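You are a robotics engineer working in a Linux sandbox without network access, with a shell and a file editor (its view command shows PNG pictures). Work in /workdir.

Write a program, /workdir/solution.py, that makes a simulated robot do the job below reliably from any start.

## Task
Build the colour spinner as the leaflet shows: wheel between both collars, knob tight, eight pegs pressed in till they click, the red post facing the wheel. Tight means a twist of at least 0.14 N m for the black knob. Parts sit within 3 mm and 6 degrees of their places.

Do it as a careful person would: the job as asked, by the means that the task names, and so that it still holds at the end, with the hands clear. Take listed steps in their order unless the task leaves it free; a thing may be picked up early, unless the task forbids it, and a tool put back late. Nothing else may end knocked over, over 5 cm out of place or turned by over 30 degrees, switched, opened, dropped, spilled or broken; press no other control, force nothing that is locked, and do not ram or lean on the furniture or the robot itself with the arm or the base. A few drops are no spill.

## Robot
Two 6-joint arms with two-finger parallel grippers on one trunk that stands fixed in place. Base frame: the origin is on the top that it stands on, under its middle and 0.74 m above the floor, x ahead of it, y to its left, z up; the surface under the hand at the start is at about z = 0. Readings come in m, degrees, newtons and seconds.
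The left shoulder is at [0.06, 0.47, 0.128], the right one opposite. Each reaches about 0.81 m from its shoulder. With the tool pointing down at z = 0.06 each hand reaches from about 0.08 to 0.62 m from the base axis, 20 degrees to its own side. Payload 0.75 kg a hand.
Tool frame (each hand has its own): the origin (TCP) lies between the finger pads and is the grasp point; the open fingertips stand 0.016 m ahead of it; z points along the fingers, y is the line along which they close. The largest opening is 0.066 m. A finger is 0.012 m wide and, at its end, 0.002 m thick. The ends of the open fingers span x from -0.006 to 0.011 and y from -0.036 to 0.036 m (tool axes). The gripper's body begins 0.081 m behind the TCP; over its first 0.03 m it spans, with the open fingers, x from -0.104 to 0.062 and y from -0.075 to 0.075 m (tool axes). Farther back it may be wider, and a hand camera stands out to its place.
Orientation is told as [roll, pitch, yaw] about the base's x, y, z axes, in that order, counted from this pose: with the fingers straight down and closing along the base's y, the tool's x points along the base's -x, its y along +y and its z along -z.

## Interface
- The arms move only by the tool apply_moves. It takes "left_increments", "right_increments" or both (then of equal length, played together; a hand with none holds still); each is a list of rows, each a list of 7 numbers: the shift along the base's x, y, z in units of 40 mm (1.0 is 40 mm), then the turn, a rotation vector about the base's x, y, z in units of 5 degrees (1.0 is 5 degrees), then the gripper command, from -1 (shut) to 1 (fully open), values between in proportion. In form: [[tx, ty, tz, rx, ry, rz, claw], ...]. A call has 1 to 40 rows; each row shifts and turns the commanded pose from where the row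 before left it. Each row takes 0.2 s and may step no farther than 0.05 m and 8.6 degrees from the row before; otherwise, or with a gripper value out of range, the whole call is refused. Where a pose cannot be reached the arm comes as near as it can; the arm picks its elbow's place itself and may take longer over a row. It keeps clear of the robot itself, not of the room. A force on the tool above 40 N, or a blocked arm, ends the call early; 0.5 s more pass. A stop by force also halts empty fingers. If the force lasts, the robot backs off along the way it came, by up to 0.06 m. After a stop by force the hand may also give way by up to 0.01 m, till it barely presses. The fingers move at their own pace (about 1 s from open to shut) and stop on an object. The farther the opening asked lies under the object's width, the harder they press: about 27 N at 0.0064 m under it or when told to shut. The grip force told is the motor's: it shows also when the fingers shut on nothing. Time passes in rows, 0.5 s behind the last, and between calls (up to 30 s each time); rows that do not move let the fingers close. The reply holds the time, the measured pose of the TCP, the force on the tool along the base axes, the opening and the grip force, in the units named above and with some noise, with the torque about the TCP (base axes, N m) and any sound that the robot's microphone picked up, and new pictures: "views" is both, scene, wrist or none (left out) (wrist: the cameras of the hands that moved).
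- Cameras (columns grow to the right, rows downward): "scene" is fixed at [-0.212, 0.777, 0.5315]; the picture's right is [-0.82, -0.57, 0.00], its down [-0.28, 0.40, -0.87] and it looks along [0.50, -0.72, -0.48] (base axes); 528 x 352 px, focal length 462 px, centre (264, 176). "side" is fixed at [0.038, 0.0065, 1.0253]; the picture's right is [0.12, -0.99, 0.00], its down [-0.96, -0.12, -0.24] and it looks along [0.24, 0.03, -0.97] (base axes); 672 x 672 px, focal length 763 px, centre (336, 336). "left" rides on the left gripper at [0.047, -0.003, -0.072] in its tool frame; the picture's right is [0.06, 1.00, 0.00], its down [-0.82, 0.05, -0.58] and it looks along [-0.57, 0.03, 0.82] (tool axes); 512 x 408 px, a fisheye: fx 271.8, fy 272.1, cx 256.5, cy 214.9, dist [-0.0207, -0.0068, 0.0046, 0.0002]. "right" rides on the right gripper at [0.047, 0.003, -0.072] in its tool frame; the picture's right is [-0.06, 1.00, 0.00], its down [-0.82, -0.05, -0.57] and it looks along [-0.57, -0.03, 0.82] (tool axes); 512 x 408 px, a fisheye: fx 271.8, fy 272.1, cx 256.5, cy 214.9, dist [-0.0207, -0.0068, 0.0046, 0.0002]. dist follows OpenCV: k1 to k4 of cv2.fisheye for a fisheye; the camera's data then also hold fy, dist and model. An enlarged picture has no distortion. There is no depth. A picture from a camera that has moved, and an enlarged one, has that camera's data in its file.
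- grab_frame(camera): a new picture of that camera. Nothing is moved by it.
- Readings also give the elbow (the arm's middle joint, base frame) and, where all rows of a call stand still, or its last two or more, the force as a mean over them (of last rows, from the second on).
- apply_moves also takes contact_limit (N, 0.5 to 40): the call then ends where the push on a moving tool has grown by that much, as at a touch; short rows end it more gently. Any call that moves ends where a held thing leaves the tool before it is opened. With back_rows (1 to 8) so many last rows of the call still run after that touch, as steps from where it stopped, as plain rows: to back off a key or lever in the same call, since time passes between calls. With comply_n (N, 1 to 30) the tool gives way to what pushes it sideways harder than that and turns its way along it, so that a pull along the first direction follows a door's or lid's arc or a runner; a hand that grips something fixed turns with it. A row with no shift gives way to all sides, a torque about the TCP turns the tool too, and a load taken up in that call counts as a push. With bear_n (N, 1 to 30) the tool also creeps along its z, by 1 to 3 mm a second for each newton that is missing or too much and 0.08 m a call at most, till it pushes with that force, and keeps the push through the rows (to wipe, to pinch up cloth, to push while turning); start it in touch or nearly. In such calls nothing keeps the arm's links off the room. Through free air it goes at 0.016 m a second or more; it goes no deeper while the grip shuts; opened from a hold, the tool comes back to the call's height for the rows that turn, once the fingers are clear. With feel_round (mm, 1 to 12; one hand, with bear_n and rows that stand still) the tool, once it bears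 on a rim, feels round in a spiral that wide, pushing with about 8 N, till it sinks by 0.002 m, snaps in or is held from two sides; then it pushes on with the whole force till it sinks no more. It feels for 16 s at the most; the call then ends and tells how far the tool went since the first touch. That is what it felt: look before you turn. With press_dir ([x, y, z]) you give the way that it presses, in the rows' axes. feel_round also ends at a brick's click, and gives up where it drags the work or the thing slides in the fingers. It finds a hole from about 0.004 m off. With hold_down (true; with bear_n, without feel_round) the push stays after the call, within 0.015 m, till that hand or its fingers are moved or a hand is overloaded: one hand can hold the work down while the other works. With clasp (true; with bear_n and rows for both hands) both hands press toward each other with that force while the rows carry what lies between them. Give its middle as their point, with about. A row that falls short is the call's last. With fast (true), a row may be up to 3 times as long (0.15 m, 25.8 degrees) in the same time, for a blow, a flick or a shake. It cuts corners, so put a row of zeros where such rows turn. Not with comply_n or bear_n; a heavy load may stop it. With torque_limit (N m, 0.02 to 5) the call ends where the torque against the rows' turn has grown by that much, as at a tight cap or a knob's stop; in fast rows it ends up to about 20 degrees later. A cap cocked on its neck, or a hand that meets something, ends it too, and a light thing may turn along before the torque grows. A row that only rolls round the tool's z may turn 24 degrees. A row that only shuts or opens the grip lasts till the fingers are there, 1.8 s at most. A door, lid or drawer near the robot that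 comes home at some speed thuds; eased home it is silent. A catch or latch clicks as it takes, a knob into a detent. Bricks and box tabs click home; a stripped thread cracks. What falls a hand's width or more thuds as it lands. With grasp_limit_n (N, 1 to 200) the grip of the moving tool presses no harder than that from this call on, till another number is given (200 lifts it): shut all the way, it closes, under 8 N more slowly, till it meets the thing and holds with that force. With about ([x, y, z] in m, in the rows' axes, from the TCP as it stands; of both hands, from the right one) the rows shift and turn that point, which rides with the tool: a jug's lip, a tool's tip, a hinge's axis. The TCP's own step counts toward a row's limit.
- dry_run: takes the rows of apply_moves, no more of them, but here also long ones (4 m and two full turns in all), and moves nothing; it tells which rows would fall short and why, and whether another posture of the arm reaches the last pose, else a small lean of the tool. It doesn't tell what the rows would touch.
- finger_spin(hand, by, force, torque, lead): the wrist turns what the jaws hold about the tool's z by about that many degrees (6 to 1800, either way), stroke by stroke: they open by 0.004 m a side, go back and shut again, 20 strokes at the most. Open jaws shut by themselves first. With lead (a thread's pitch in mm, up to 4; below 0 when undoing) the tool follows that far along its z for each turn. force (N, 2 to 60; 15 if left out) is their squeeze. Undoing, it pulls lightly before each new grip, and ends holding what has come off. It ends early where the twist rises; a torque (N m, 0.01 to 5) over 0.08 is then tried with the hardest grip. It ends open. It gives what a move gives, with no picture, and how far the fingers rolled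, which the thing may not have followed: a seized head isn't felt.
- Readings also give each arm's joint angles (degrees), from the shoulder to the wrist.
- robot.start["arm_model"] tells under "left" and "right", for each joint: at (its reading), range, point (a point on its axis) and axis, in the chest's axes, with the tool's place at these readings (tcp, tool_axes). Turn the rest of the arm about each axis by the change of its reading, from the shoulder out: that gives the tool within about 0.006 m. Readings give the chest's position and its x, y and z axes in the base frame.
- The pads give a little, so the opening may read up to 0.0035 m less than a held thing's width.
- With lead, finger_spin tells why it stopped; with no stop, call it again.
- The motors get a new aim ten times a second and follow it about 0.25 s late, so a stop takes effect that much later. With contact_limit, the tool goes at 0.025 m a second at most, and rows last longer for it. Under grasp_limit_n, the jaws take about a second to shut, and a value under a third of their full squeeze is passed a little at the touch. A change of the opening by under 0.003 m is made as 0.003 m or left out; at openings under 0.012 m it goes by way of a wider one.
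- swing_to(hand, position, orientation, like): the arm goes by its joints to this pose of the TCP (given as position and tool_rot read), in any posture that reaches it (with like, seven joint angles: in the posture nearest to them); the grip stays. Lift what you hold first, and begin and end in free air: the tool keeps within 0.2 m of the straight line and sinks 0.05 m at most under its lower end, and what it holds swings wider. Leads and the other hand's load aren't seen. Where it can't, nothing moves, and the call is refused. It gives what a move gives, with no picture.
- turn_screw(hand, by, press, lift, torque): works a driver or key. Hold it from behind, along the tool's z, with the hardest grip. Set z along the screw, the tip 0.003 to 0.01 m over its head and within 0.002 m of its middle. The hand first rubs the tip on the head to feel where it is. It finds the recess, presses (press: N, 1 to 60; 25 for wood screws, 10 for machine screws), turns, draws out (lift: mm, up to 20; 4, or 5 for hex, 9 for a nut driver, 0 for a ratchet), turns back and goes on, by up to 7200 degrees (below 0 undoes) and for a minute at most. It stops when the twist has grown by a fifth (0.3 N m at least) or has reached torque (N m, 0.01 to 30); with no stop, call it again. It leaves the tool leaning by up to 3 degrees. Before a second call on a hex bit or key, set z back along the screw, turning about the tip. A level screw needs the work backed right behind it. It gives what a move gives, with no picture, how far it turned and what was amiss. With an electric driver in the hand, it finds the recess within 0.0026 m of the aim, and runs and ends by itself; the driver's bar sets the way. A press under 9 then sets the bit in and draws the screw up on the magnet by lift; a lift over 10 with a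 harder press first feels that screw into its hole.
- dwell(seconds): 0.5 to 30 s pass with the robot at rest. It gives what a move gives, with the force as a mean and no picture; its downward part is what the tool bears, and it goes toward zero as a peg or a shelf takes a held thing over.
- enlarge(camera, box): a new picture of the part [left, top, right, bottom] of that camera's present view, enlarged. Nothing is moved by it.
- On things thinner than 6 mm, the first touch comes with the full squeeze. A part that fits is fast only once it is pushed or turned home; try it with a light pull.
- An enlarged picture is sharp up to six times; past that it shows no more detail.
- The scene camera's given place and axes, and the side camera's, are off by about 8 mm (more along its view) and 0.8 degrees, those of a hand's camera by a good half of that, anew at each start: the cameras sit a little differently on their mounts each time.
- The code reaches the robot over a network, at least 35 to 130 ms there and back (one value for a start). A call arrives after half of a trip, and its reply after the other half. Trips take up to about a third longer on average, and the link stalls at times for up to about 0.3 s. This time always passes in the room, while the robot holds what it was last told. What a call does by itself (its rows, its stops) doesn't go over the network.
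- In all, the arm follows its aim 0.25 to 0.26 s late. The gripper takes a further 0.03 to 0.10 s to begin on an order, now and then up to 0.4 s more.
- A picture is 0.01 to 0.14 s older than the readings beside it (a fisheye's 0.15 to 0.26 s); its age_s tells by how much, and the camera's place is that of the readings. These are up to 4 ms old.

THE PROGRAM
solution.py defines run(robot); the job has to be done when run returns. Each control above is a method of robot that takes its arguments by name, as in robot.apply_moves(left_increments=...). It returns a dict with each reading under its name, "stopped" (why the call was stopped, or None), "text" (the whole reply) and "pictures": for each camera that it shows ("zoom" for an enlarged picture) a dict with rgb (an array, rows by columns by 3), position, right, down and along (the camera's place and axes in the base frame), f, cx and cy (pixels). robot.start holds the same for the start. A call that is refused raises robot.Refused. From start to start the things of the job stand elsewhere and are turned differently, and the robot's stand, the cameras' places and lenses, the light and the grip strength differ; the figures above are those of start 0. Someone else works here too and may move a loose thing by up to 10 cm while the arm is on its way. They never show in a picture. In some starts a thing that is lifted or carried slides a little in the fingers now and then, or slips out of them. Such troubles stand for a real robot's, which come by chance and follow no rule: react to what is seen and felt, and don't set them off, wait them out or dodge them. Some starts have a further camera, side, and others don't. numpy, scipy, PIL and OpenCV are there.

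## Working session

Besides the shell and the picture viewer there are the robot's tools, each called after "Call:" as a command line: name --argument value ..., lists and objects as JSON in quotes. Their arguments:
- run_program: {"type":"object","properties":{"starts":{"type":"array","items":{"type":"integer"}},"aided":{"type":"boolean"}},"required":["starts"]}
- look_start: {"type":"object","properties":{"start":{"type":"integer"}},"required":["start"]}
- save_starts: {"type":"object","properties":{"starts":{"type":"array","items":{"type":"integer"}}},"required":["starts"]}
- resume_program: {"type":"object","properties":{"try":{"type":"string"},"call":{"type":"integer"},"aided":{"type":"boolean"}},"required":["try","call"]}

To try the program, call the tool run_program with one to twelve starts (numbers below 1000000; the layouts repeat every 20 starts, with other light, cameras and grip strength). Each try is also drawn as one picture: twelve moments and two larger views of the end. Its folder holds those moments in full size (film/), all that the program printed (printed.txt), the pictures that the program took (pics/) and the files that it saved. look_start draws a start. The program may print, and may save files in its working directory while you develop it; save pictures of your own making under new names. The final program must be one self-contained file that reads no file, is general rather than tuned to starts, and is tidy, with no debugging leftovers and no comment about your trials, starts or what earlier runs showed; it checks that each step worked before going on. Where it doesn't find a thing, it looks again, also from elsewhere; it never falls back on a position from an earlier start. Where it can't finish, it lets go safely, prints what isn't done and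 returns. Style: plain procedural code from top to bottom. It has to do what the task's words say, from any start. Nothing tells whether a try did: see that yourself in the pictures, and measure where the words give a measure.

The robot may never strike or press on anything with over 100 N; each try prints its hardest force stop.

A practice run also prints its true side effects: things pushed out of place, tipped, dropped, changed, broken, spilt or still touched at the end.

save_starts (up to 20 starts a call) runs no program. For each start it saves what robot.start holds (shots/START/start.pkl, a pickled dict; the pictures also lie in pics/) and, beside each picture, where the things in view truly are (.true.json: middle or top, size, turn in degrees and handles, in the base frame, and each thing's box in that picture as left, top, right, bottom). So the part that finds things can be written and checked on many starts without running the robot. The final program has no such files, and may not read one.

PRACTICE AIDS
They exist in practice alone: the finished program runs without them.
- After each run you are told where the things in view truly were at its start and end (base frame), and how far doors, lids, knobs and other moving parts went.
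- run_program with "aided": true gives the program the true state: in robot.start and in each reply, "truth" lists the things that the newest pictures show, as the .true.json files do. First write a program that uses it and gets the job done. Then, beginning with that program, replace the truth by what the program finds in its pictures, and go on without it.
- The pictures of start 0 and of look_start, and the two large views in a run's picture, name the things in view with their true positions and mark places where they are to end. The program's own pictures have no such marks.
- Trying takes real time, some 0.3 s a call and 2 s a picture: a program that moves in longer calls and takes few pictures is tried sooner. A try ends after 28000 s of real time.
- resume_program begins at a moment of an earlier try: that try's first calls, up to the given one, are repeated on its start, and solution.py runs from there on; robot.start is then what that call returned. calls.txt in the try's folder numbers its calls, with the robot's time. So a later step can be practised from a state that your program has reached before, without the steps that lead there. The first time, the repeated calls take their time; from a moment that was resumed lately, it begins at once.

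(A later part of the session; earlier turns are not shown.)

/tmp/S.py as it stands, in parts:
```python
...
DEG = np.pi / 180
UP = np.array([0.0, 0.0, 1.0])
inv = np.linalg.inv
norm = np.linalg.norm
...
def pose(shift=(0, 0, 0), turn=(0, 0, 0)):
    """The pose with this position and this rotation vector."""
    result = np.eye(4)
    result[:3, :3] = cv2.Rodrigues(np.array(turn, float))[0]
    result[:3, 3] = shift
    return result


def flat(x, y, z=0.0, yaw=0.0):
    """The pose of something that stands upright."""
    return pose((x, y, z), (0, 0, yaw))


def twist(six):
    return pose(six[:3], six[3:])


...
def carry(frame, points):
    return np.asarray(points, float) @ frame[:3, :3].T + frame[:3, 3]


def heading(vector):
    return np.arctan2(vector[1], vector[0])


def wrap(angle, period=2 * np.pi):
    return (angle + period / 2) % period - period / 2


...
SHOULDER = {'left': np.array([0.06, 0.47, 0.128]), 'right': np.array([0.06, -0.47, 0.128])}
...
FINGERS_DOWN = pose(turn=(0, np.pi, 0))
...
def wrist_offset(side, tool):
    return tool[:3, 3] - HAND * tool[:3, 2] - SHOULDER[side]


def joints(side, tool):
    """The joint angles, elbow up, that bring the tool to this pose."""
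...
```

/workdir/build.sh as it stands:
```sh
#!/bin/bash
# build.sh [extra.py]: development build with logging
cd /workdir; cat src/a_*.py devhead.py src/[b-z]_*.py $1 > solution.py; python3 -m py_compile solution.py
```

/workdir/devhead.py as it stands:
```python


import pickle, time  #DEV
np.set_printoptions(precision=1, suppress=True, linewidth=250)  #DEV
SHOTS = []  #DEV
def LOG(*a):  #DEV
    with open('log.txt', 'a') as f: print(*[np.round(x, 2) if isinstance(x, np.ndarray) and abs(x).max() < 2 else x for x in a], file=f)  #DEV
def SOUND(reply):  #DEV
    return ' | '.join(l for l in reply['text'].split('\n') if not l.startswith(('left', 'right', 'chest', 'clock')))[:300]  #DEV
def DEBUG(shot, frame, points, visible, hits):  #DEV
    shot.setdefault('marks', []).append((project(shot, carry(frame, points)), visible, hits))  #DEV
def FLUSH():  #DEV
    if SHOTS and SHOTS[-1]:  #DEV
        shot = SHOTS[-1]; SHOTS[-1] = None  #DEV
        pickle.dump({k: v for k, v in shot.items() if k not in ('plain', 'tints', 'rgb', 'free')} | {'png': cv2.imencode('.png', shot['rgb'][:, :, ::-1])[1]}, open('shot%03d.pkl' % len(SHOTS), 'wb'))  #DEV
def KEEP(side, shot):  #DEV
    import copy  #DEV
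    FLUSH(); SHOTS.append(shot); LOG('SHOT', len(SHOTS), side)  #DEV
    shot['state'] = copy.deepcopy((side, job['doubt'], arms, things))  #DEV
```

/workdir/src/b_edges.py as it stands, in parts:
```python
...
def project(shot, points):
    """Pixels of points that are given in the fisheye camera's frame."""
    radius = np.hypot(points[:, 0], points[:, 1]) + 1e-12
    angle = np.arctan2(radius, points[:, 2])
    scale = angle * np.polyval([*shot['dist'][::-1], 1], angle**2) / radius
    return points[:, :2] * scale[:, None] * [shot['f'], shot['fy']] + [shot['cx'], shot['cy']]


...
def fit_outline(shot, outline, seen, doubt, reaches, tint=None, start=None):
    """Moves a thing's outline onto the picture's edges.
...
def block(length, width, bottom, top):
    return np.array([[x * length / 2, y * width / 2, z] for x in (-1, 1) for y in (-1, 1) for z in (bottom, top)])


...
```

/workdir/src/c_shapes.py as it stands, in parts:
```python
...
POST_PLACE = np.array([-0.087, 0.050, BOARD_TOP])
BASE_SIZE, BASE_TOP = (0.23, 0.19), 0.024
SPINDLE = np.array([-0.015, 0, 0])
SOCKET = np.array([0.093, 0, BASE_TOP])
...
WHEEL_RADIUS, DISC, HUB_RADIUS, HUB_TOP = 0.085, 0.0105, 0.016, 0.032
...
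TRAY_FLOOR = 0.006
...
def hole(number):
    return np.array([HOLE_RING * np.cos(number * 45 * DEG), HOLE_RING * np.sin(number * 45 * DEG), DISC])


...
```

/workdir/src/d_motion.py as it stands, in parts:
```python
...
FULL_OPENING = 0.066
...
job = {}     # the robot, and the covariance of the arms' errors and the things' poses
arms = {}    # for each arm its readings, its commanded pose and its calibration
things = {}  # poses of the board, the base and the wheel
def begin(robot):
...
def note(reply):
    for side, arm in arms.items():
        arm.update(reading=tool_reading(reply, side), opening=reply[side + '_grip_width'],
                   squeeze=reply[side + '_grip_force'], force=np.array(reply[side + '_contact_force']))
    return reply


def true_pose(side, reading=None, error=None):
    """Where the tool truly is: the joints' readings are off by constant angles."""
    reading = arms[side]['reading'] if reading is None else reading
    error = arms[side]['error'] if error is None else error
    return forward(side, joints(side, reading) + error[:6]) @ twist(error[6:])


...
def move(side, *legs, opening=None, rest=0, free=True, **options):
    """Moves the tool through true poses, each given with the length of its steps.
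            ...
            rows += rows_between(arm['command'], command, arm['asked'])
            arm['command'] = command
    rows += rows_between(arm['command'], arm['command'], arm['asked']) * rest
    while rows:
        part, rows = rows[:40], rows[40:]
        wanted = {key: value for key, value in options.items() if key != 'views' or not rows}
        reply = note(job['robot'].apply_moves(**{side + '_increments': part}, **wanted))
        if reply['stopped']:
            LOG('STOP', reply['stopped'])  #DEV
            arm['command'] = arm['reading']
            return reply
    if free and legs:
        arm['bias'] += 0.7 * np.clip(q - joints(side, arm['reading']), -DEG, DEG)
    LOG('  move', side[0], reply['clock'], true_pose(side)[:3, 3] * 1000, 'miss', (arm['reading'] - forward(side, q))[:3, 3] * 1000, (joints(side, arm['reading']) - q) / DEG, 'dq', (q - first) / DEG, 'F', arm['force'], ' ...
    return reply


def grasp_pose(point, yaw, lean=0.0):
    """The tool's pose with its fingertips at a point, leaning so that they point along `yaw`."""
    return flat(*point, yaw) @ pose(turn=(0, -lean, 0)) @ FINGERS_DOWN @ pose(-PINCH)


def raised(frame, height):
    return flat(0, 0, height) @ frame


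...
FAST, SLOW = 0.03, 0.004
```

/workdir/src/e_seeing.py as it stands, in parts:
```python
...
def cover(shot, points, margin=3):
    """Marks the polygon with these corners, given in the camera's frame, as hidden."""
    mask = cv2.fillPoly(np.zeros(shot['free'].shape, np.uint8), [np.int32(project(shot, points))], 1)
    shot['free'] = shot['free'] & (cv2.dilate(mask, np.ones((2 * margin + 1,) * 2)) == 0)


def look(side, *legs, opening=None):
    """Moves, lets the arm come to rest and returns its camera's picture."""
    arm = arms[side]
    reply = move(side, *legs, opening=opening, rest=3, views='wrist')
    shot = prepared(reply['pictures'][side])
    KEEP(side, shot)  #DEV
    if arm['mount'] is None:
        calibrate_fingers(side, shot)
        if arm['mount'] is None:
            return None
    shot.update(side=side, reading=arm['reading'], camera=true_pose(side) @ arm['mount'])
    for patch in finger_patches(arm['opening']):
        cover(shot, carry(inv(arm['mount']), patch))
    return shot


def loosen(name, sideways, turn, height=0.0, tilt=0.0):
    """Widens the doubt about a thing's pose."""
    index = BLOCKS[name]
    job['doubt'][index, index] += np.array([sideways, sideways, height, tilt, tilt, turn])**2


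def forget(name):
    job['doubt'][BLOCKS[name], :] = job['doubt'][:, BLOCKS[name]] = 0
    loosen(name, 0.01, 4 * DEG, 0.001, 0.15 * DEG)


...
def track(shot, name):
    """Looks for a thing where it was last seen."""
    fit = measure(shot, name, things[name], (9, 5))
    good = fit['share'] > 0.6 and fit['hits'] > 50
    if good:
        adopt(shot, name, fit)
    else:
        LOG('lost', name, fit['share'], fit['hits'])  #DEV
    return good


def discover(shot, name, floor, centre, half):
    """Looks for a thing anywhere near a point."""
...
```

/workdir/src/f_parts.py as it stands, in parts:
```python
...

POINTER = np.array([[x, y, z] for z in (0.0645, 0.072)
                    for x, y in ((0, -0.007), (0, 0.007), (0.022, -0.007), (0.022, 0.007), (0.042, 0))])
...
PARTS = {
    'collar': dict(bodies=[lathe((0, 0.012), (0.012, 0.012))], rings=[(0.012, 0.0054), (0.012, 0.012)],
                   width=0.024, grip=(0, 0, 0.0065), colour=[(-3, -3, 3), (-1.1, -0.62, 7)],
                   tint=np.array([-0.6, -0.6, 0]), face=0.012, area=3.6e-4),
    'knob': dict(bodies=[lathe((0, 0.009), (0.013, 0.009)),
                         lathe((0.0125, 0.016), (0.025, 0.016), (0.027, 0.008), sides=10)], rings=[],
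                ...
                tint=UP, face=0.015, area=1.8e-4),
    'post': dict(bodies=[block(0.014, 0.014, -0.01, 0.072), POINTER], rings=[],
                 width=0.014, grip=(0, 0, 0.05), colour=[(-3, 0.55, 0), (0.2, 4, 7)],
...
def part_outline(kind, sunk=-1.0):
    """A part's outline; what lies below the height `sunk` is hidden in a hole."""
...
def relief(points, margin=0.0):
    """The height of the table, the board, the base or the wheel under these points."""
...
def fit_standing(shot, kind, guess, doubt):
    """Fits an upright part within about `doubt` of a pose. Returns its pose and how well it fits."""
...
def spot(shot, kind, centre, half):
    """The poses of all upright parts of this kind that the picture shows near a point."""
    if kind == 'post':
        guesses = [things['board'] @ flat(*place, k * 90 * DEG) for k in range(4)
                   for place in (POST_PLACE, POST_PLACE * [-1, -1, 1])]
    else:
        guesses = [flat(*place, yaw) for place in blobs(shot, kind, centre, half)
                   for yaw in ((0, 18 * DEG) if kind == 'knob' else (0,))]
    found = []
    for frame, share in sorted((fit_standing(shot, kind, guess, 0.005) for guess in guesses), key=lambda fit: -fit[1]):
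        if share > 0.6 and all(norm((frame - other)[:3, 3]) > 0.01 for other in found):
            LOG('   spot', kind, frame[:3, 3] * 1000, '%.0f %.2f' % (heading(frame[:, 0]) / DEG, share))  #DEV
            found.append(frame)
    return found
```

View /workdir/v/a.png

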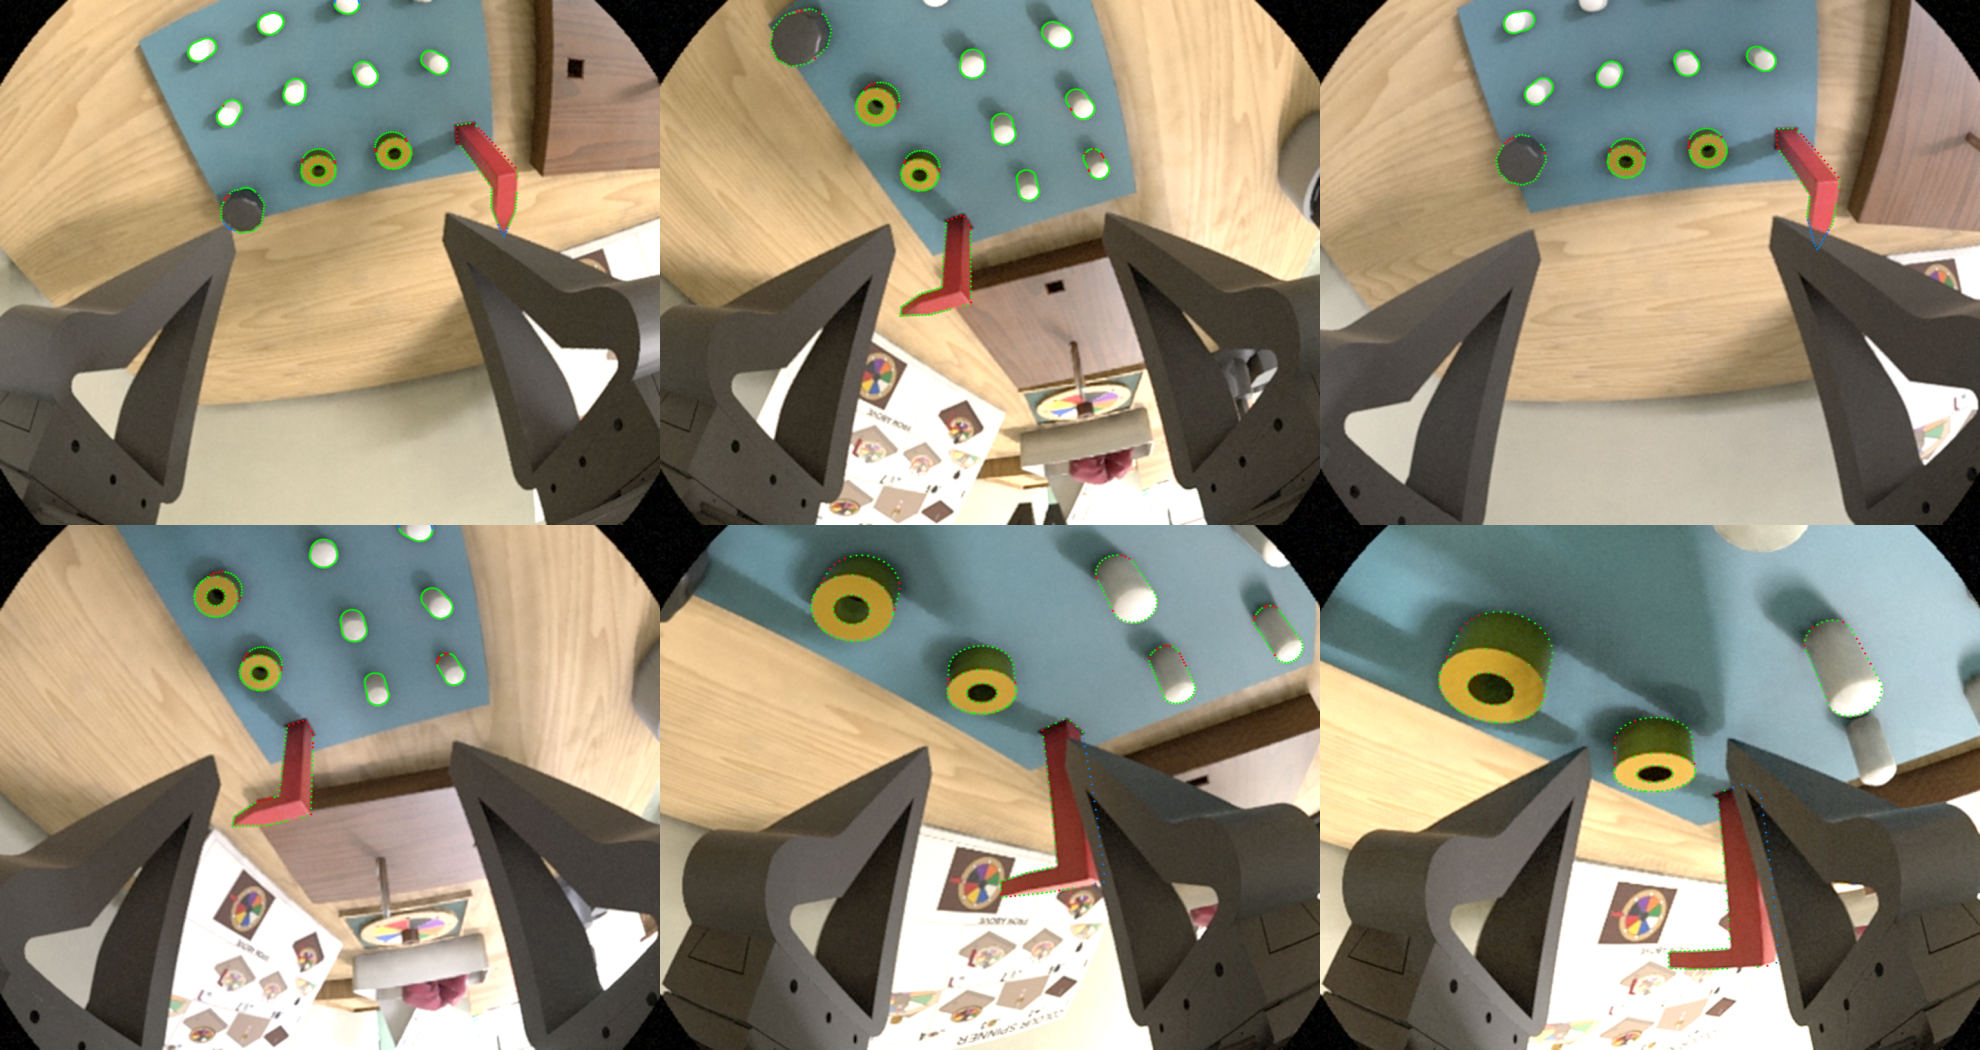

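```bash
cd /workdir && python3 - <<'EOF'
p='src/f_parts.py'; s=open(p).read()
s=s.replace('''        guesses = [things['board'] @ flat(*place, k * 90 * DEG) for k in range(4)
                   for place in (POST_PLACE, POST_PLACE * [-1, -1, 1])]''','''        guesses = [things['board'] @ flat(*POST_PLACE, k * 90 * DEG) for k in range(4)]''')
s=s.replace("bodies=[block(0.014, 0.014, -0.01, 0.072), POINTER]","bodies=[SHAFT, POINTER]")
s=s.replace("POINTER = np","SHAFT = np.vstack([block(0.0138, 0.0126, -0.01, 0.072), block(0.0126, 0.0138, -0.01, 0.072)])\nPOINTER = np")
open(p,'w').write(s)
p='src/e_seeing.py'; s=open(p).read()
s=s.replace('''def look(side''','''def cover_body(shot, points):
    """Marks what a convex body with these points, given in the base frame, hides."""
    seen = carry(inv(shot['camera']), points)
    cover(shot, seen[cv2.convexHull(np.float32(project(shot, seen)), returnPoints=False)[:, 0]], 2)


def look(side''')
s=s.replace("good = fit['share'] > 0.6 and fit['hits'] > 50","good = fit['share'] > 0.55 and fit['hits'] > 30")
open(p,'w').write(s)
p='src/d_motion.py'; s=open(p).read()
s=s.replace('''            LOG('STOP', reply['stopped'])  #DEV''','''            LOG('STOP', reply['stopped'], SOUND(reply))  #DEV''')
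open(p,'w').write(s)
EOF
cat > src/g_hands.py <<'EOF'


# ---------------------------------------------------------------- choosing how to reach

TRAVEL = 0.115   # fingertips and what they carry pass everything at this height
PARKED = {'left': (0.22, 0.40, 0.22), 'right': (0.22, -0.38, 0.22)}


def azimuth(side, point):
    return heading(point[:2] - SHOULDER[side][:2])


def hand_points(opening):
    """Points on the fingers, the gripper's body and its camera, in the tool's frame."""
    levels = np.arange(-80, 17, 4)
    low, high, inner, outer = (np.interp(levels, [-81, -45, -10, 16], marks) for marks in (
        [-31, -23, -10, -1], [28, 26, 14, 9], [8, 6, 2.6, 0], [45, 29, 13.4, 2]))
    finger = np.vstack([np.c_[low + share * (high - low), y, levels] for share in (0, 0.5, 1) for y in (inner, outer)])
    finger = finger / 1000 + [0, opening / 2, 0]
    body = [(x, y, -0.081) for x in np.linspace(-0.104, 0.062, 12) for y in np.linspace(-0.075, 0.075, 11)]
    camera = [(x, y, -0.062) for x in (0.04, 0.055, 0.07) for y in (-0.02, 0, 0.02)]
    return np.vstack([finger, finger * [1, -1, 1], body, camera])


def obstacles(parts, but=None):
    """Upright cylinders, as x, y, radius and top, round the trunk, the spindle and these parts."""
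    found = [(0, 0, 0.06, 1), (*carry(things['base'], SPINDLE)[:2], 0.016, 0.108)]
    for kind, frames in parts.items():
        for frame in frames:
            if but is None or norm(frame[:2, 3] - but[:2, 3]) > 0.008:
                for body in PARTS[kind]['bodies']:
                    points = carry(frame, body)
                    middle = (points.max(0) + points.min(0))[:2] / 2
                    found.append((*middle, norm(points[:, :2] - middle, axis=1).max(), points[:, 2].max()))
    return np.array(found)


def ease(side, tool):
    """How well the arm can take a pose: 1 is easy, and below 0 it is at a limit."""
    q, span = joints(side, tool) / DEG, norm(wrist_offset(side, tool))
    return min(1, (0.596 - span) / 0.025, (span - 0.17) / 0.05, (q[4] - 15) / 20, (122 - q[4]) / 10,
               (85 - abs(q[3])) / 20, (168 - abs(q[5])) / 15) - abs(q[3]) / 400 - abs(q[5]) / 1500


def merit(side, tool, hand, around):
    """How well the hand can come down to a pose between the things around it."""
    points = carry(tool, hand)
    beside = norm(points[:, None, :2] - around[:, :2], axis=2) - around[:, 2]
    room = np.maximum(beside, points[:, 2:] - around[:, 3]).min()
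    above = (points[:, 2] - relief(points, 0.003)).min()
    return (min(ease(side, tool), ease(side, raised(tool, max(TRAVEL - tool[2, 3], 0.02))))
            + min(0, room / 0.008 - 1, above / 0.002 - 1))


def grasp(kind, part, yaw, lean):
    """The tool's pose on an upright part."""
    return grasp_pose(part[:3, 3] + carry(flat(0, 0, 0, yaw), PARTS[kind]['grip']), yaw, lean)


def best_yaw(side, kind, part, lean, around, yaws=None):
    """The merit of the best grasp on a part at this lean, and its yaw."""
    if yaws is None:
        yaws = azimuth(side, part[:3, 3]) + np.arange(-90, 91, 15) * DEG
    hand = hand_points(PARTS[kind]['width'] + SPREAD)
    return max((merit(side, grasp(kind, part, yaw, lean), hand, around), yaw) for yaw in yaws)


def plan(kind, part, target, parts, sides=('left', 'right'), leans=range(0, 46, 5)):
    """The best way to take a part and bring it to a target pose."""
    here, there, ways = obstacles(parts, but=part), obstacles(parts, but=part), []
    if norm(target[:2, 3] - there[1, :2]) < 0.01:
        there = np.delete(there, 1, axis=0)
    for side in sides:
        for lean in np.array(leans) * DEG:
            choices = [(None, None)] if kind != 'post' else [
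                ([heading(sign * part[:, 0])], [heading(sign * target[:, 0])]) for sign in (1, -1)]
            for first, second in choices:
                taking, yaw = best_yaw(side, kind, part, lean, here, first)
                putting, end = best_yaw(side, kind, target, lean, there, second)
                worth = min(taking, putting) + 0.2 * max(taking, putting) - 0.1 * abs(lean - PARTS[kind].get('lean', 0))
                ways.append(dict(side=side, lean=lean, yaw=yaw, end=end, merit=min(taking, putting), worth=worth))
    way = max(ways, key=lambda way: way['worth'])
    LOG('PLAN', kind, way['side'], *['%s %.0f' % (k, way[k] / DEG) for k in ('lean', 'yaw', 'end')], '%.2f' % way['merit'])  #DEV
    return way


# ---------------------------------------------------------------- taking and putting

SPREAD = 0.018   # how much wider than a part the fingers open for it


def route(side, goal):
    """The legs that bring the tool over everything to a pose."""
    held, start = arms[side]['held'], true_pose(side)
    height = TRAVEL + 0.016 + (0 if held is None else held['hang'])
    if norm(goal[:2, 3] - start[:2, 3]) < 0.012:
        return [(goal, FAST)]
    legs = [(raised(frame, height - frame[2, 3]), FAST) for frame in (start, goal) if frame[2, 3] < height]
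    return legs + [(goal, FAST)]


def settle(goal):
    """The legs that end at a pose always from the same side, so that friction acts alike."""
    start = raised(goal, 0.012)
    start[:3, 3] += 0.005 * goal[:3, 1]
    return [(start, 0.01), (goal, SLOW)]


def park(side):
    move(side, *route(side, grasp_pose(PARKED[side], 0)))


def other(side):
    return 'left' if side == 'right' else 'right'


def held_pose(side):
    return true_pose(side) @ arms[side]['held']['pose']


def holding(side):
    arm = arms[side]
    return arm['held'] is not None and abs(arm['opening'] + 0.0015 - PARTS[arm['held']['kind']]['width']) < 0.004


def see_held(shot, side):
    """Measures how the part sits in the fingers, and marks what it hides in the picture."""
    held = arms[side]['held']
    outline, seen = part_outline(held['kind']), inv(shot['camera']) @ held_pose(side)
    doubt = np.diag([0.002, 0.0007, 0.002, 1 * DEG, 3 * DEG, 5 * DEG if held['kind'] == 'knob' else 0.01])**2
    if held['kind'] == 'wheel':
        doubt = np.diag([0.002, 0.002, 0.002, 2 * DEG, 2 * DEG, 3 * DEG])**2
    fits = [fit_outline(shot, outline, seen, doubt, reaches) for reaches in ((3, 2, 2), (12, 8, 5, 3, 2))]
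    shift, _, share, _ = max(fits, key=lambda fit: fit[3])
    if share > 0.5:
        held['pose'] = held['pose'] @ twist(shift)
    LOG('   held', held['kind'], '%.2f' % share, shift[:3] * 1000, shift[3:] / DEG, 'in tool', held['pose'][:3, 3] * 1000, 'world', held_pose(side)[:3, 3] * 1000, held_pose(side)[:2, 2] / DEG)  #DEV
    for body in PARTS[held['kind']]['bodies']:
        cover_body(shot, carry(held_pose(side), body))
    return share > 0.5


def follow(shot, name):
    """Keeps up with the board, the base or the wheel, which may have shifted a little."""
    shot = dict(shot)
    if name == 'base' and things['wheel'][2, 3] > BASE_TOP:
        cover_body(shot, carry(things['wheel'], PARTS['wheel']['bodies'][0]))
    loosen(name, 0.0007, (3 if name == 'wheel' else 0.2) * DEG)
    return track(shot, name)


def refit(shot, kind, part, doubt):
    """A standing part's pose in a new picture, or None."""
    if kind == 'wheel':
        return things['wheel'] if follow(shot, 'wheel') else None
    follow(shot, 'board')
    part, share = fit_standing(shot, kind, part, doubt)
    LOG('   refit', kind, part[:3, 3] * 1000, '%.2f' % share)  #DEV
    return part if share > 0.55 else None


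def pick(kind, part, way):
    """Takes a standing part and lifts it a little. Returns whether it is in the hand."""
    side, shape = way['side'], PARTS[kind]
    arm = arms[side]

    def goal():
        return grasp(kind, part, heading(part[:, 0]) + turn, way['lean'])

    turn = way['yaw'] - heading(part[:, 0])
    top = max(body[:, 2].max() for body in shape['bodies']) if kind != 'wheel' else HUB_TOP
    over = top - shape['grip'][2] + 0.012
    shot = look(side, *route(side, raised(goal(), over + 0.02)), (raised(goal(), over), SLOW), opening=shape['width'] + SPREAD)
    part = refit(shot, kind, part, 0.005)
    for _ in range(3):
        if part is None:
            return False
        shot = look(side, (raised(goal(), over), 0.008), (goal(), SLOW))
        part = refit(shot, kind, part, 0.002)
        miss = (inv(goal()) @ true_pose(side))[:3, 3] if part is not None else None
        LOG('   pick miss', None if miss is None else miss * 1000)  #DEV
        if part is not None and norm(miss) < 0.002:
            break
    if part is None:
        return False
    move(side, opening=0, rest=5)
    upright = part if kind in ('post', 'wheel', 'knob') else flat(*part[:3, 3], way['yaw'])
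    arm['held'] = dict(kind=kind, pose=inv(true_pose(side)) @ upright, hang=shape['grip'][2] + 0.01)
    arm['held']['pose'][1, 3] = 0
    if not holding(side):
        return False
    shot = look(side, (raised(true_pose(side), 0.03), SLOW))
    return holding(side) and see_held(shot, side)


def bearing(side, target, yaw):
    """The tool's pose that sets the held part upright on a point, the fingers along `yaw`."""
    held = arms[side]['held']
    tool = inv(held['pose'])
    turn = heading(target[:, 0]) if held['kind'] == 'post' else yaw + 90 * DEG - heading(tool[:, 1])
    return flat(*target[:3, 3], turn) @ tool


def hover(side, anchor, place, yaw, height, tolerance):
    """Holds the part over its place on the anchor, to within a tolerance."""
    def goal():
        return raised(bearing(side, things[anchor] @ place, yaw), height)

    legs = route(side, raised(goal(), 0.012))
    for _ in range(6):
        shot = look(side, *legs, *settle(goal()))
        if not (holding(side) and see_held(shot, side) and follow(shot, anchor)):
            return False
        miss = held_pose(side)[:3, 3] - (things[anchor] @ place)[:3, 3] - height * UP
        LOG('   hover miss', miss * 1000)  #DEV
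        if norm(miss[:2]) < tolerance and not legs:
            break
        legs = []
    return True


def lower(side, goal, heights):
    """Lowers the tool by stages to a pose. Returns whether nothing held it up."""
    for height in heights:
        reply = move(side, (raised(goal, height), SLOW), free=False)
        if reply['stopped'] or true_pose(side)[2, 3] - goal[2, 3] - height > 0.004:
            return False
    return True


def let_go(side, rise=0.05):
    """Opens the fingers, lifts the hand and returns its picture."""
    arm = arms[side]
    move(side, opening=min(arm['opening'] + SPREAD, FULL_OPENING), rest=4)
    arm['held'] = None
    return look(side, (raised(true_pose(side), rise), 0.008))
EOF
cat > x3.py <<'EOF'


def survey():
    for side, name, floor, spots in (('right', 'board', 0, [(0.31, -0.17)]), ('left', 'wheel', TRAY_FLOOR, [(0.33, 0.36)]), ('left', 'base', 0, [(0.31, 0.12)])):
        for x, y in spots:
            shot = look(side, (grasp_pose((x, y, 0.27), 0, -6 * DEG), FAST))
            if shot and discover(shot, name, floor, (x, y), 0.2):
                break
        c = things[name][:3, 3]
        for yaw, lean, z in ((-35, 10, 0.16), (45, 15, 0.14)):
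            yaw = yaw * DEG + 0.5 * azimuth(side, c)
            shot = look(side, (grasp_pose(c + [0.01 * np.cos(yaw), 0.01 * np.sin(yaw), z], yaw, lean * DEG * (name != 'base')), FAST))
            loosen(name, .0003, .1 * DEG)
            track(shot, name)
    park('left')

def overview():
    c = things['board'][:3, 3]
    shot = look('right', *route('right', grasp_pose(c + [0.05, 0, 0.16], 0, 0)), opening=FULL_OPENING)
    follow(shot, 'board')
    return {kind: spot(shot, kind, c, 0.15) for kind in ('collar', 'knob', 'peg', 'post')}

def true(side, name):
    for t in job['robot'].grab_frame(camera=side).get('truth', []):
        if name in t['name']: LOG('   TRUTH', t['name'], t['centre'], t['yaw'], t['tilt'])

def watch():
    S = carry(things['base'], SPINDLE); a = azimuth('right', S)
    return look('right', *route('right', grasp_pose(S + [-0.16 * np.cos(a), -0.16 * np.sin(a), 0.17], a, 15 * DEG)), opening=FULL_OPENING)

def collar(z, anchor, place):
    LOG('== collar')
    parts = overview(); part = parts['collar'][0]
    way = plan('collar', part, things['base'] @ flat(*SPINDLE[:2], z), parts); side = way['side']
    if anchor == 'base': follow(watch(), 'base')
    assert pick('collar', part, way)
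    assert hover(side, anchor, place, way['end'], 0.097 - z, 0.001)
    goal = bearing(side, things[anchor] @ place, way['end'])
    LOG('lowered', lower(side, goal, [0.073 - z, 0.001]))
    shot = let_go(side); follow(shot, anchor)
    LOG('seated', *[v[:3, 3] * 1000 if np.ndim(v) else v for v in fit_standing(shot, 'collar', things[anchor] @ place, 0.001)]); true(side, 'collar')

def wheel():
    LOG('== wheel')
    follow(watch(), 'base')
    place = flat(*SPINDLE[:2], 0.036)
    way = plan('wheel', things['wheel'], things['base'] @ place, {}, leans=[0]); side = way['side']
    shot = look(side, *route(side, grasp('wheel', raised(things['base'] @ place, 0.1), way['end'], 0))); follow(shot, 'base')
    assert pick('wheel', things['wheel'], way)
    goal = lambda: bearing(side, things['base'] @ place, way['end'])
    legs = route(side, raised(goal(), 0.075))
    for k in range(3):
        shot = look(side, *legs, *settle(raised(goal(), 0.061))); see_held(shot, side); legs = []
        LOG('   hover miss', (held_pose(side) - things['base'] @ place)[:3, 3] * 1000)
    shot = look('right'); f = fit_outline(shot, wheel_details, inv(shot['camera']) @ held_pose(side), np.diag([.003] * 3 + [.02] * 3)**2, (9, 5, 3, 2))
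    W = held_pose(side) @ twist(f[0]); cover_body(shot, carry(W, PARTS['wheel']['bodies'][0])); follow(shot, 'base')
    LOG('   watched', f[2], (W - things['base'] @ place)[:3, 3] * 1000, W[:2, 2] / DEG); true('right', 'wheel'); true('right', 'base')
    LOG('lowered', lower(side, goal(), [0.037, 0.02, 0.001]))
    things['wheel'] = held_pose(side); shot = let_go(side, 0.09); forget('wheel'); loosen('wheel', 0, 0, .002, 1 * DEG); follow(shot, 'wheel'); follow(shot, 'base'); true(side, 'wheel')
    park(side)

def knob():
    LOG('== knob')
    parts = overview(); part = parts['knob'][0]
    best = None
    for x in np.arange(0.1, 0.42, 0.02):
        for y in np.arange(-0.1, 0.1, 0.02):
            if relief(np.array([x, y, 0]), 0.03) == 0 and np.hypot(x, y) > 0.12:
                m = min(ease(s, grasp_pose((x, y, 0.1), azimuth(s, np.array([x, y])), l * DEG)) for s, l in (('left', 0), ('right', 20))) + np.hypot(x, y) * 0.1
                best = max(best or (-9,), (m, x, y))
    LOG('relay', best); spot_ = flat(best[1], best[2], 0)
    way = plan('knob', part, spot_, parts, sides=['right']); side = 'right'
    assert pick('knob', part, way)
    goal = bearing(side, spot_, way['end'])
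    move(side, *route(side, raised(goal, 0.03)), (raised(goal, 0.008), SLOW)); lower(side, goal, [0.0])
    shot = let_go(side); part = fit_standing(shot, 'knob', spot_, 0.004); LOG(part[0][:3, 3] * 1000, part[1]); part = part[0]
    park('right')
    place = flat(0, 0, 0.044); parts['knob'] = []
    way = plan('knob', part, things['wheel'] @ place, parts, sides=['left'], leans=[0]); side = 'left'
    assert pick('knob', part, way)
    assert hover(side, 'wheel', place, way['end'], 0.017, 0.0006)
    goal = bearing(side, things['wheel'] @ place, way['end'])
    lower(side, goal, [0.011, 0.008, 0.005]); shot = look(side); see_held(shot, side); true(side, 'knob')
    for k in range(3):
        r = note(job['robot'].finger_spin(hand=side, by=1800, torque=0.18, lead=1.25)); LOG(r['text']); LOG('tool', true_pose(side)[:3, 3] * 1000); true(side, 'knob'); true(side, 'base')
        if 'twist' in r['text']: break
    arms[side]['command'] = arms[side]['reading']; arms[side]['held'] = None
    shot = look(side, (raised(true_pose(side), 0.05), 0.008), opening=0.05); follow(shot, 'wheel'); follow(shot, 'base')
    LOG('seated', *[v[:3, 3] * 1000 if np.ndim(v) else v for v in fit_standing(shot, 'knob', things['wheel'] @ place, 0.001)])
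    park(side)

def pegs(n):
    side = 'right'; free = list(range(8))
    follow(watch(), 'wheel')
    for _ in range(n):
        LOG('== peg')
        parts = overview(); c = things['wheel'][:3, 3]
        part = min(parts['peg'], key=lambda f: norm(f[:3, 3] - SHOULDER[side]))
        k = min(free, key=lambda k: norm(carry(things['wheel'], hole(k)) - SHOULDER[side])); place = flat(*hole(k))
        way = plan('peg', part, things['wheel'] @ place, parts, sides=[side], leans=range(20, 46, 5))
        assert pick('peg', part, way)
        assert hover(side, 'wheel', place, way['end'], 0.013, 0.0006)
        goal = bearing(side, things['wheel'] @ place, way['end'])
        for z in (0.004, 0, -0.003, -0.006, -0.009):
            r = move(side, (raised(goal, z), SLOW), free=False)
            if 'click' in r['text']: break
        move(side, (goal, SLOW), free=False)
        move(side, opening=0.017, rest=4); arms[side]['held'] = None; free.remove(k)
        c = things['wheel'][:3, 3]; p = carry(things['wheel'], hole(k)) - c
        a = wrap(azimuth(side, c) + np.pi - heading(carry(things['wheel'], hole(k + 1)) - c))
        LOG('turn', a / DEG)
        move(side, *[(flat(*(carry(flat(0, 0, 0, t * a), p) - p + 0.002 * UP)) @ goal, 0.006) for t in (.25, .5, .75, 1)], free=False)
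        things['wheel'] = things['wheel'] @ flat(0, 0, 0, a)
        shot = let_go(side); loosen('wheel', 0.001, 5 * DEG); follow(shot, 'wheel')
        LOG('seated', *[v[:3, 3] * 1000 if np.ndim(v) else v for v in fit_standing(shot, 'peg', things['wheel'] @ place, 0.001)]); true(side, 'wheel')

def post():
    LOG('== post')
    parts = overview(); part = parts['post'][0]; place = flat(*SOCKET, np.pi)
    way = plan('post', part, things['base'] @ place, parts); side = way['side']
    if side == 'left': park('right')
    assert pick('post', part, way)
    assert hover(side, 'base', place, way['end'], 0.016, 0.0006)
    goal = bearing(side, things['base'] @ place, way['end'])
    lower(side, goal, [0.005, 0, -0.004, -0.008, -0.012])
    shot = let_go(side); true(side, 'post'); park(side)

def run(robot):
    try: go(robot)
    finally: FLUSH()

def go(robot):
    begin(robot)
    for side, arm in arms.items():
        goal = raised(arm['reading'], 0.01)
        note(robot.swing_to(hand=side, position=list(goal[:3, 3]), orientation=list(Rotation.from_matrix((goal @ FINGERS_DOWN)[:3, :3]).as_euler('xyz', degrees=True)))); arm['command'] = goal
    survey()
    collar(0.024, 'base', flat(*SPINDLE[:2], 0.024))
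    wheel()
    collar(0.068, 'wheel', flat(0, 0, HUB_TOP))
    knob()
    pegs(3)
    post()
EOF
./build.sh x3.py
```

```text
(no output)
```

Call:
run_program --starts '[0,9]' --aided true

```text
start 0: the program crashed; ended at 116 s after 43 calls; force stops 0; side effects: none; picture: runs/010_start0/film.png
truly, at the start (base frame, m): spindle base middle [0.295, 0.139, 0.046], turned -93.0 degrees; brass collar middle [0.34, -0.103, 0.02], turned -90.0 degrees; colour wheel middle [0.321, 0.407, 0.022], turned -99.0 degrees; brass collar middle [0.34, -0.157, 0.02], turned -90.0 degrees; red marker post middle [0.358, -0.046, 0.045], turned -180.0 degrees; black knob middle [0.352, -0.219, 0.028], turned -45.0 degrees; white peg middle [0.28, -0.065, 0.02], turned -90.0 degrees; white peg middle [0.28, -0.11, 0.02], turned -90.0 degrees; white peg middle [0.28, -0.155, 0.02], turned -90.0 degrees; white peg middle [0.28, -0.2, 0.02], turned -90.0 degrees; white peg middle [0.232, -0.065, 0.02], turned -90.0 degrees; white peg middle [0.232, -0.11, 0.02], turned -90.0 degrees; white peg middle [0.232, -0.155, 0.02], turned -90.0 degrees; white peg middle [0.232, -0.2, 0.02], turned -90.0 degrees; peg board middle [0.29, -0.133, 0.007], turned -90.0 degrees; colour spinner leaflet middle [0.586, 0.203, 0.133], turned -84.0 degrees
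truly, at the end (base frame, m): spindle base middle [0.295, 0.139, 0.046], turned -93.0 degrees; brass collar middle [0.34, -0.103, 0.02], turned -90.0 degrees; colour wheel middle [0.296, 0.154, 0.052], turned -132.0 degrees; brass collar middle [0.296, 0.154, 0.03], turned -134.0 degrees; red marker post middle [0.358, -0.046, 0.045], turned -180.0 degrees; black knob middle [0.352, -0.219, 0.028], turned -45.0 degrees; white peg middle [0.28, -0.065, 0.02], turned -90.0 degrees; white peg middle [0.28, -0.11, 0.02], turned -90.0 degrees; white peg middle [0.28, -0.155, 0.02], turned -90.0 degrees; white peg middle [0.28, -0.2, 0.02], turned -90.0 degrees; white peg middle [0.232, -0.065, 0.02], turned -90.0 degrees; white peg middle [0.232, -0.11, 0.02], turned -90.0 degrees; white peg middle [0.232, -0.155, 0.02], turned -90.0 degrees; white peg middle [0.232, -0.2, 0.02], turned -90.0 degrees; peg board middle [0.29, -0.133, 0.007], turned -90.0 degrees; colour spinner leaflet middle [0.586, 0.203, 0.133], turned -84.0 degrees
Traceback (most recent call last):
  File "solution.py", line 1076, in run
    try: go(robot)
         ~~^^^^^^^
  File "solution.py", line 1087, in go
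    collar(0.068, 'wheel', flat(0, 0, HUB_TOP))
    ~~~~~~^^^^^^^^^^^^^^^^^^^^^^^^^^^^^^^^^^^^^
  File "solution.py", line 983, in collar
    assert pick('collar', part, way)
           ~~~~^^^^^^^^^^^^^^^^^^^^^
AssertionError

start 9: the program crashed; ended at 487 s after 120 calls; force stops 0; side effects: spin peg is still touched; spin peg does not stay where it was left; picture: runs/010_start9/film.png
truly, at the start (base frame, m): spindle base middle [0.312, 0.131, 0.046], turned 173.0 degrees; brass collar middle [0.34, -0.103, 0.02], turned -90.0 degrees; colour wheel middle [0.341, 0.408, 0.022], turned -96.0 degrees; brass collar middle [0.34, -0.157, 0.02], turned -90.0 degrees; red marker post middle [0.358, -0.046, 0.045], turned -180.0 degrees; black knob middle [0.321, -0.224, 0.028], turned -63.0 degrees; white peg middle [0.28, -0.065, 0.02], turned -90.0 degrees; white peg middle [0.28, -0.11, 0.02], turned -90.0 degrees; white peg middle [0.28, -0.155, 0.02], turned -90.0 degrees; white peg middle [0.28, -0.2, 0.02], turned -90.0 degrees; white peg middle [0.232, -0.065, 0.02], turned -90.0 degrees; white peg middle [0.232, -0.11, 0.02], turned -90.0 degrees; white peg middle [0.232, -0.155, 0.02], turned -90.0 degrees; white peg middle [0.232, -0.2, 0.02], turned -90.0 degrees; peg board middle [0.29, -0.133, 0.007], turned -90.0 degrees; colour spinner leaflet middle [0.574, 0.249, 0.133], turned -91.0 degrees
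truly, at the end (base frame, m): spindle base middle [0.311, 0.136, 0.046], turned 173.0 degrees; brass collar middle [0.325, 0.134, 0.074], turned 41.0 degrees; colour wheel middle [0.325, 0.134, 0.052], turned 28.0 degrees; brass collar middle [0.326, 0.133, 0.03], turned -34.0 degrees; red marker post middle [0.357, -0.046, 0.045], turned 180.0 degrees; black knob middle [0.326, 0.134, 0.095], turned -131.0 degrees; white peg middle [0.279, -0.066, 0.02], turned -90.0 degrees; white peg middle [0.279, -0.111, 0.02], turned -90.0 degrees; white peg middle [0.308, 0.071, 0.067], turned -110.0 degrees; white peg middle [0.265, 0.105, 0.057], turned -135.0 degrees; white peg middle [0.231, -0.065, 0.02], turned -90.0 degrees; white peg middle [0.231, -0.11, 0.02], turned -90.0 degrees; white peg middle [0.231, -0.155, 0.02], turned -90.0 degrees; white peg middle [0.231, -0.2, 0.02], turned -90.0 degrees; peg board middle [0.289, -0.133, 0.007], turned -90.0 degrees; wheel tray middle [0.341, 0.408, 0.007], turned -96.0 degrees
Traceback (most recent call last):
  File "solution.py", line 1076, in run
    try: go(robot)
         ~~^^^^^^^
  File "solution.py", line 1089, in go
    pegs(3)
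    ~~~~^^^
  File "solution.py", line 1049, in pegs
    assert hover(side, 'wheel', place, way['end'], 0.013, 0.0006)
           ~~~~~^^^^^^^^^^^^^^^^^^^^^^^^^^^^^^^^^^^^^^^^^^^^^^^^^
AssertionError
```

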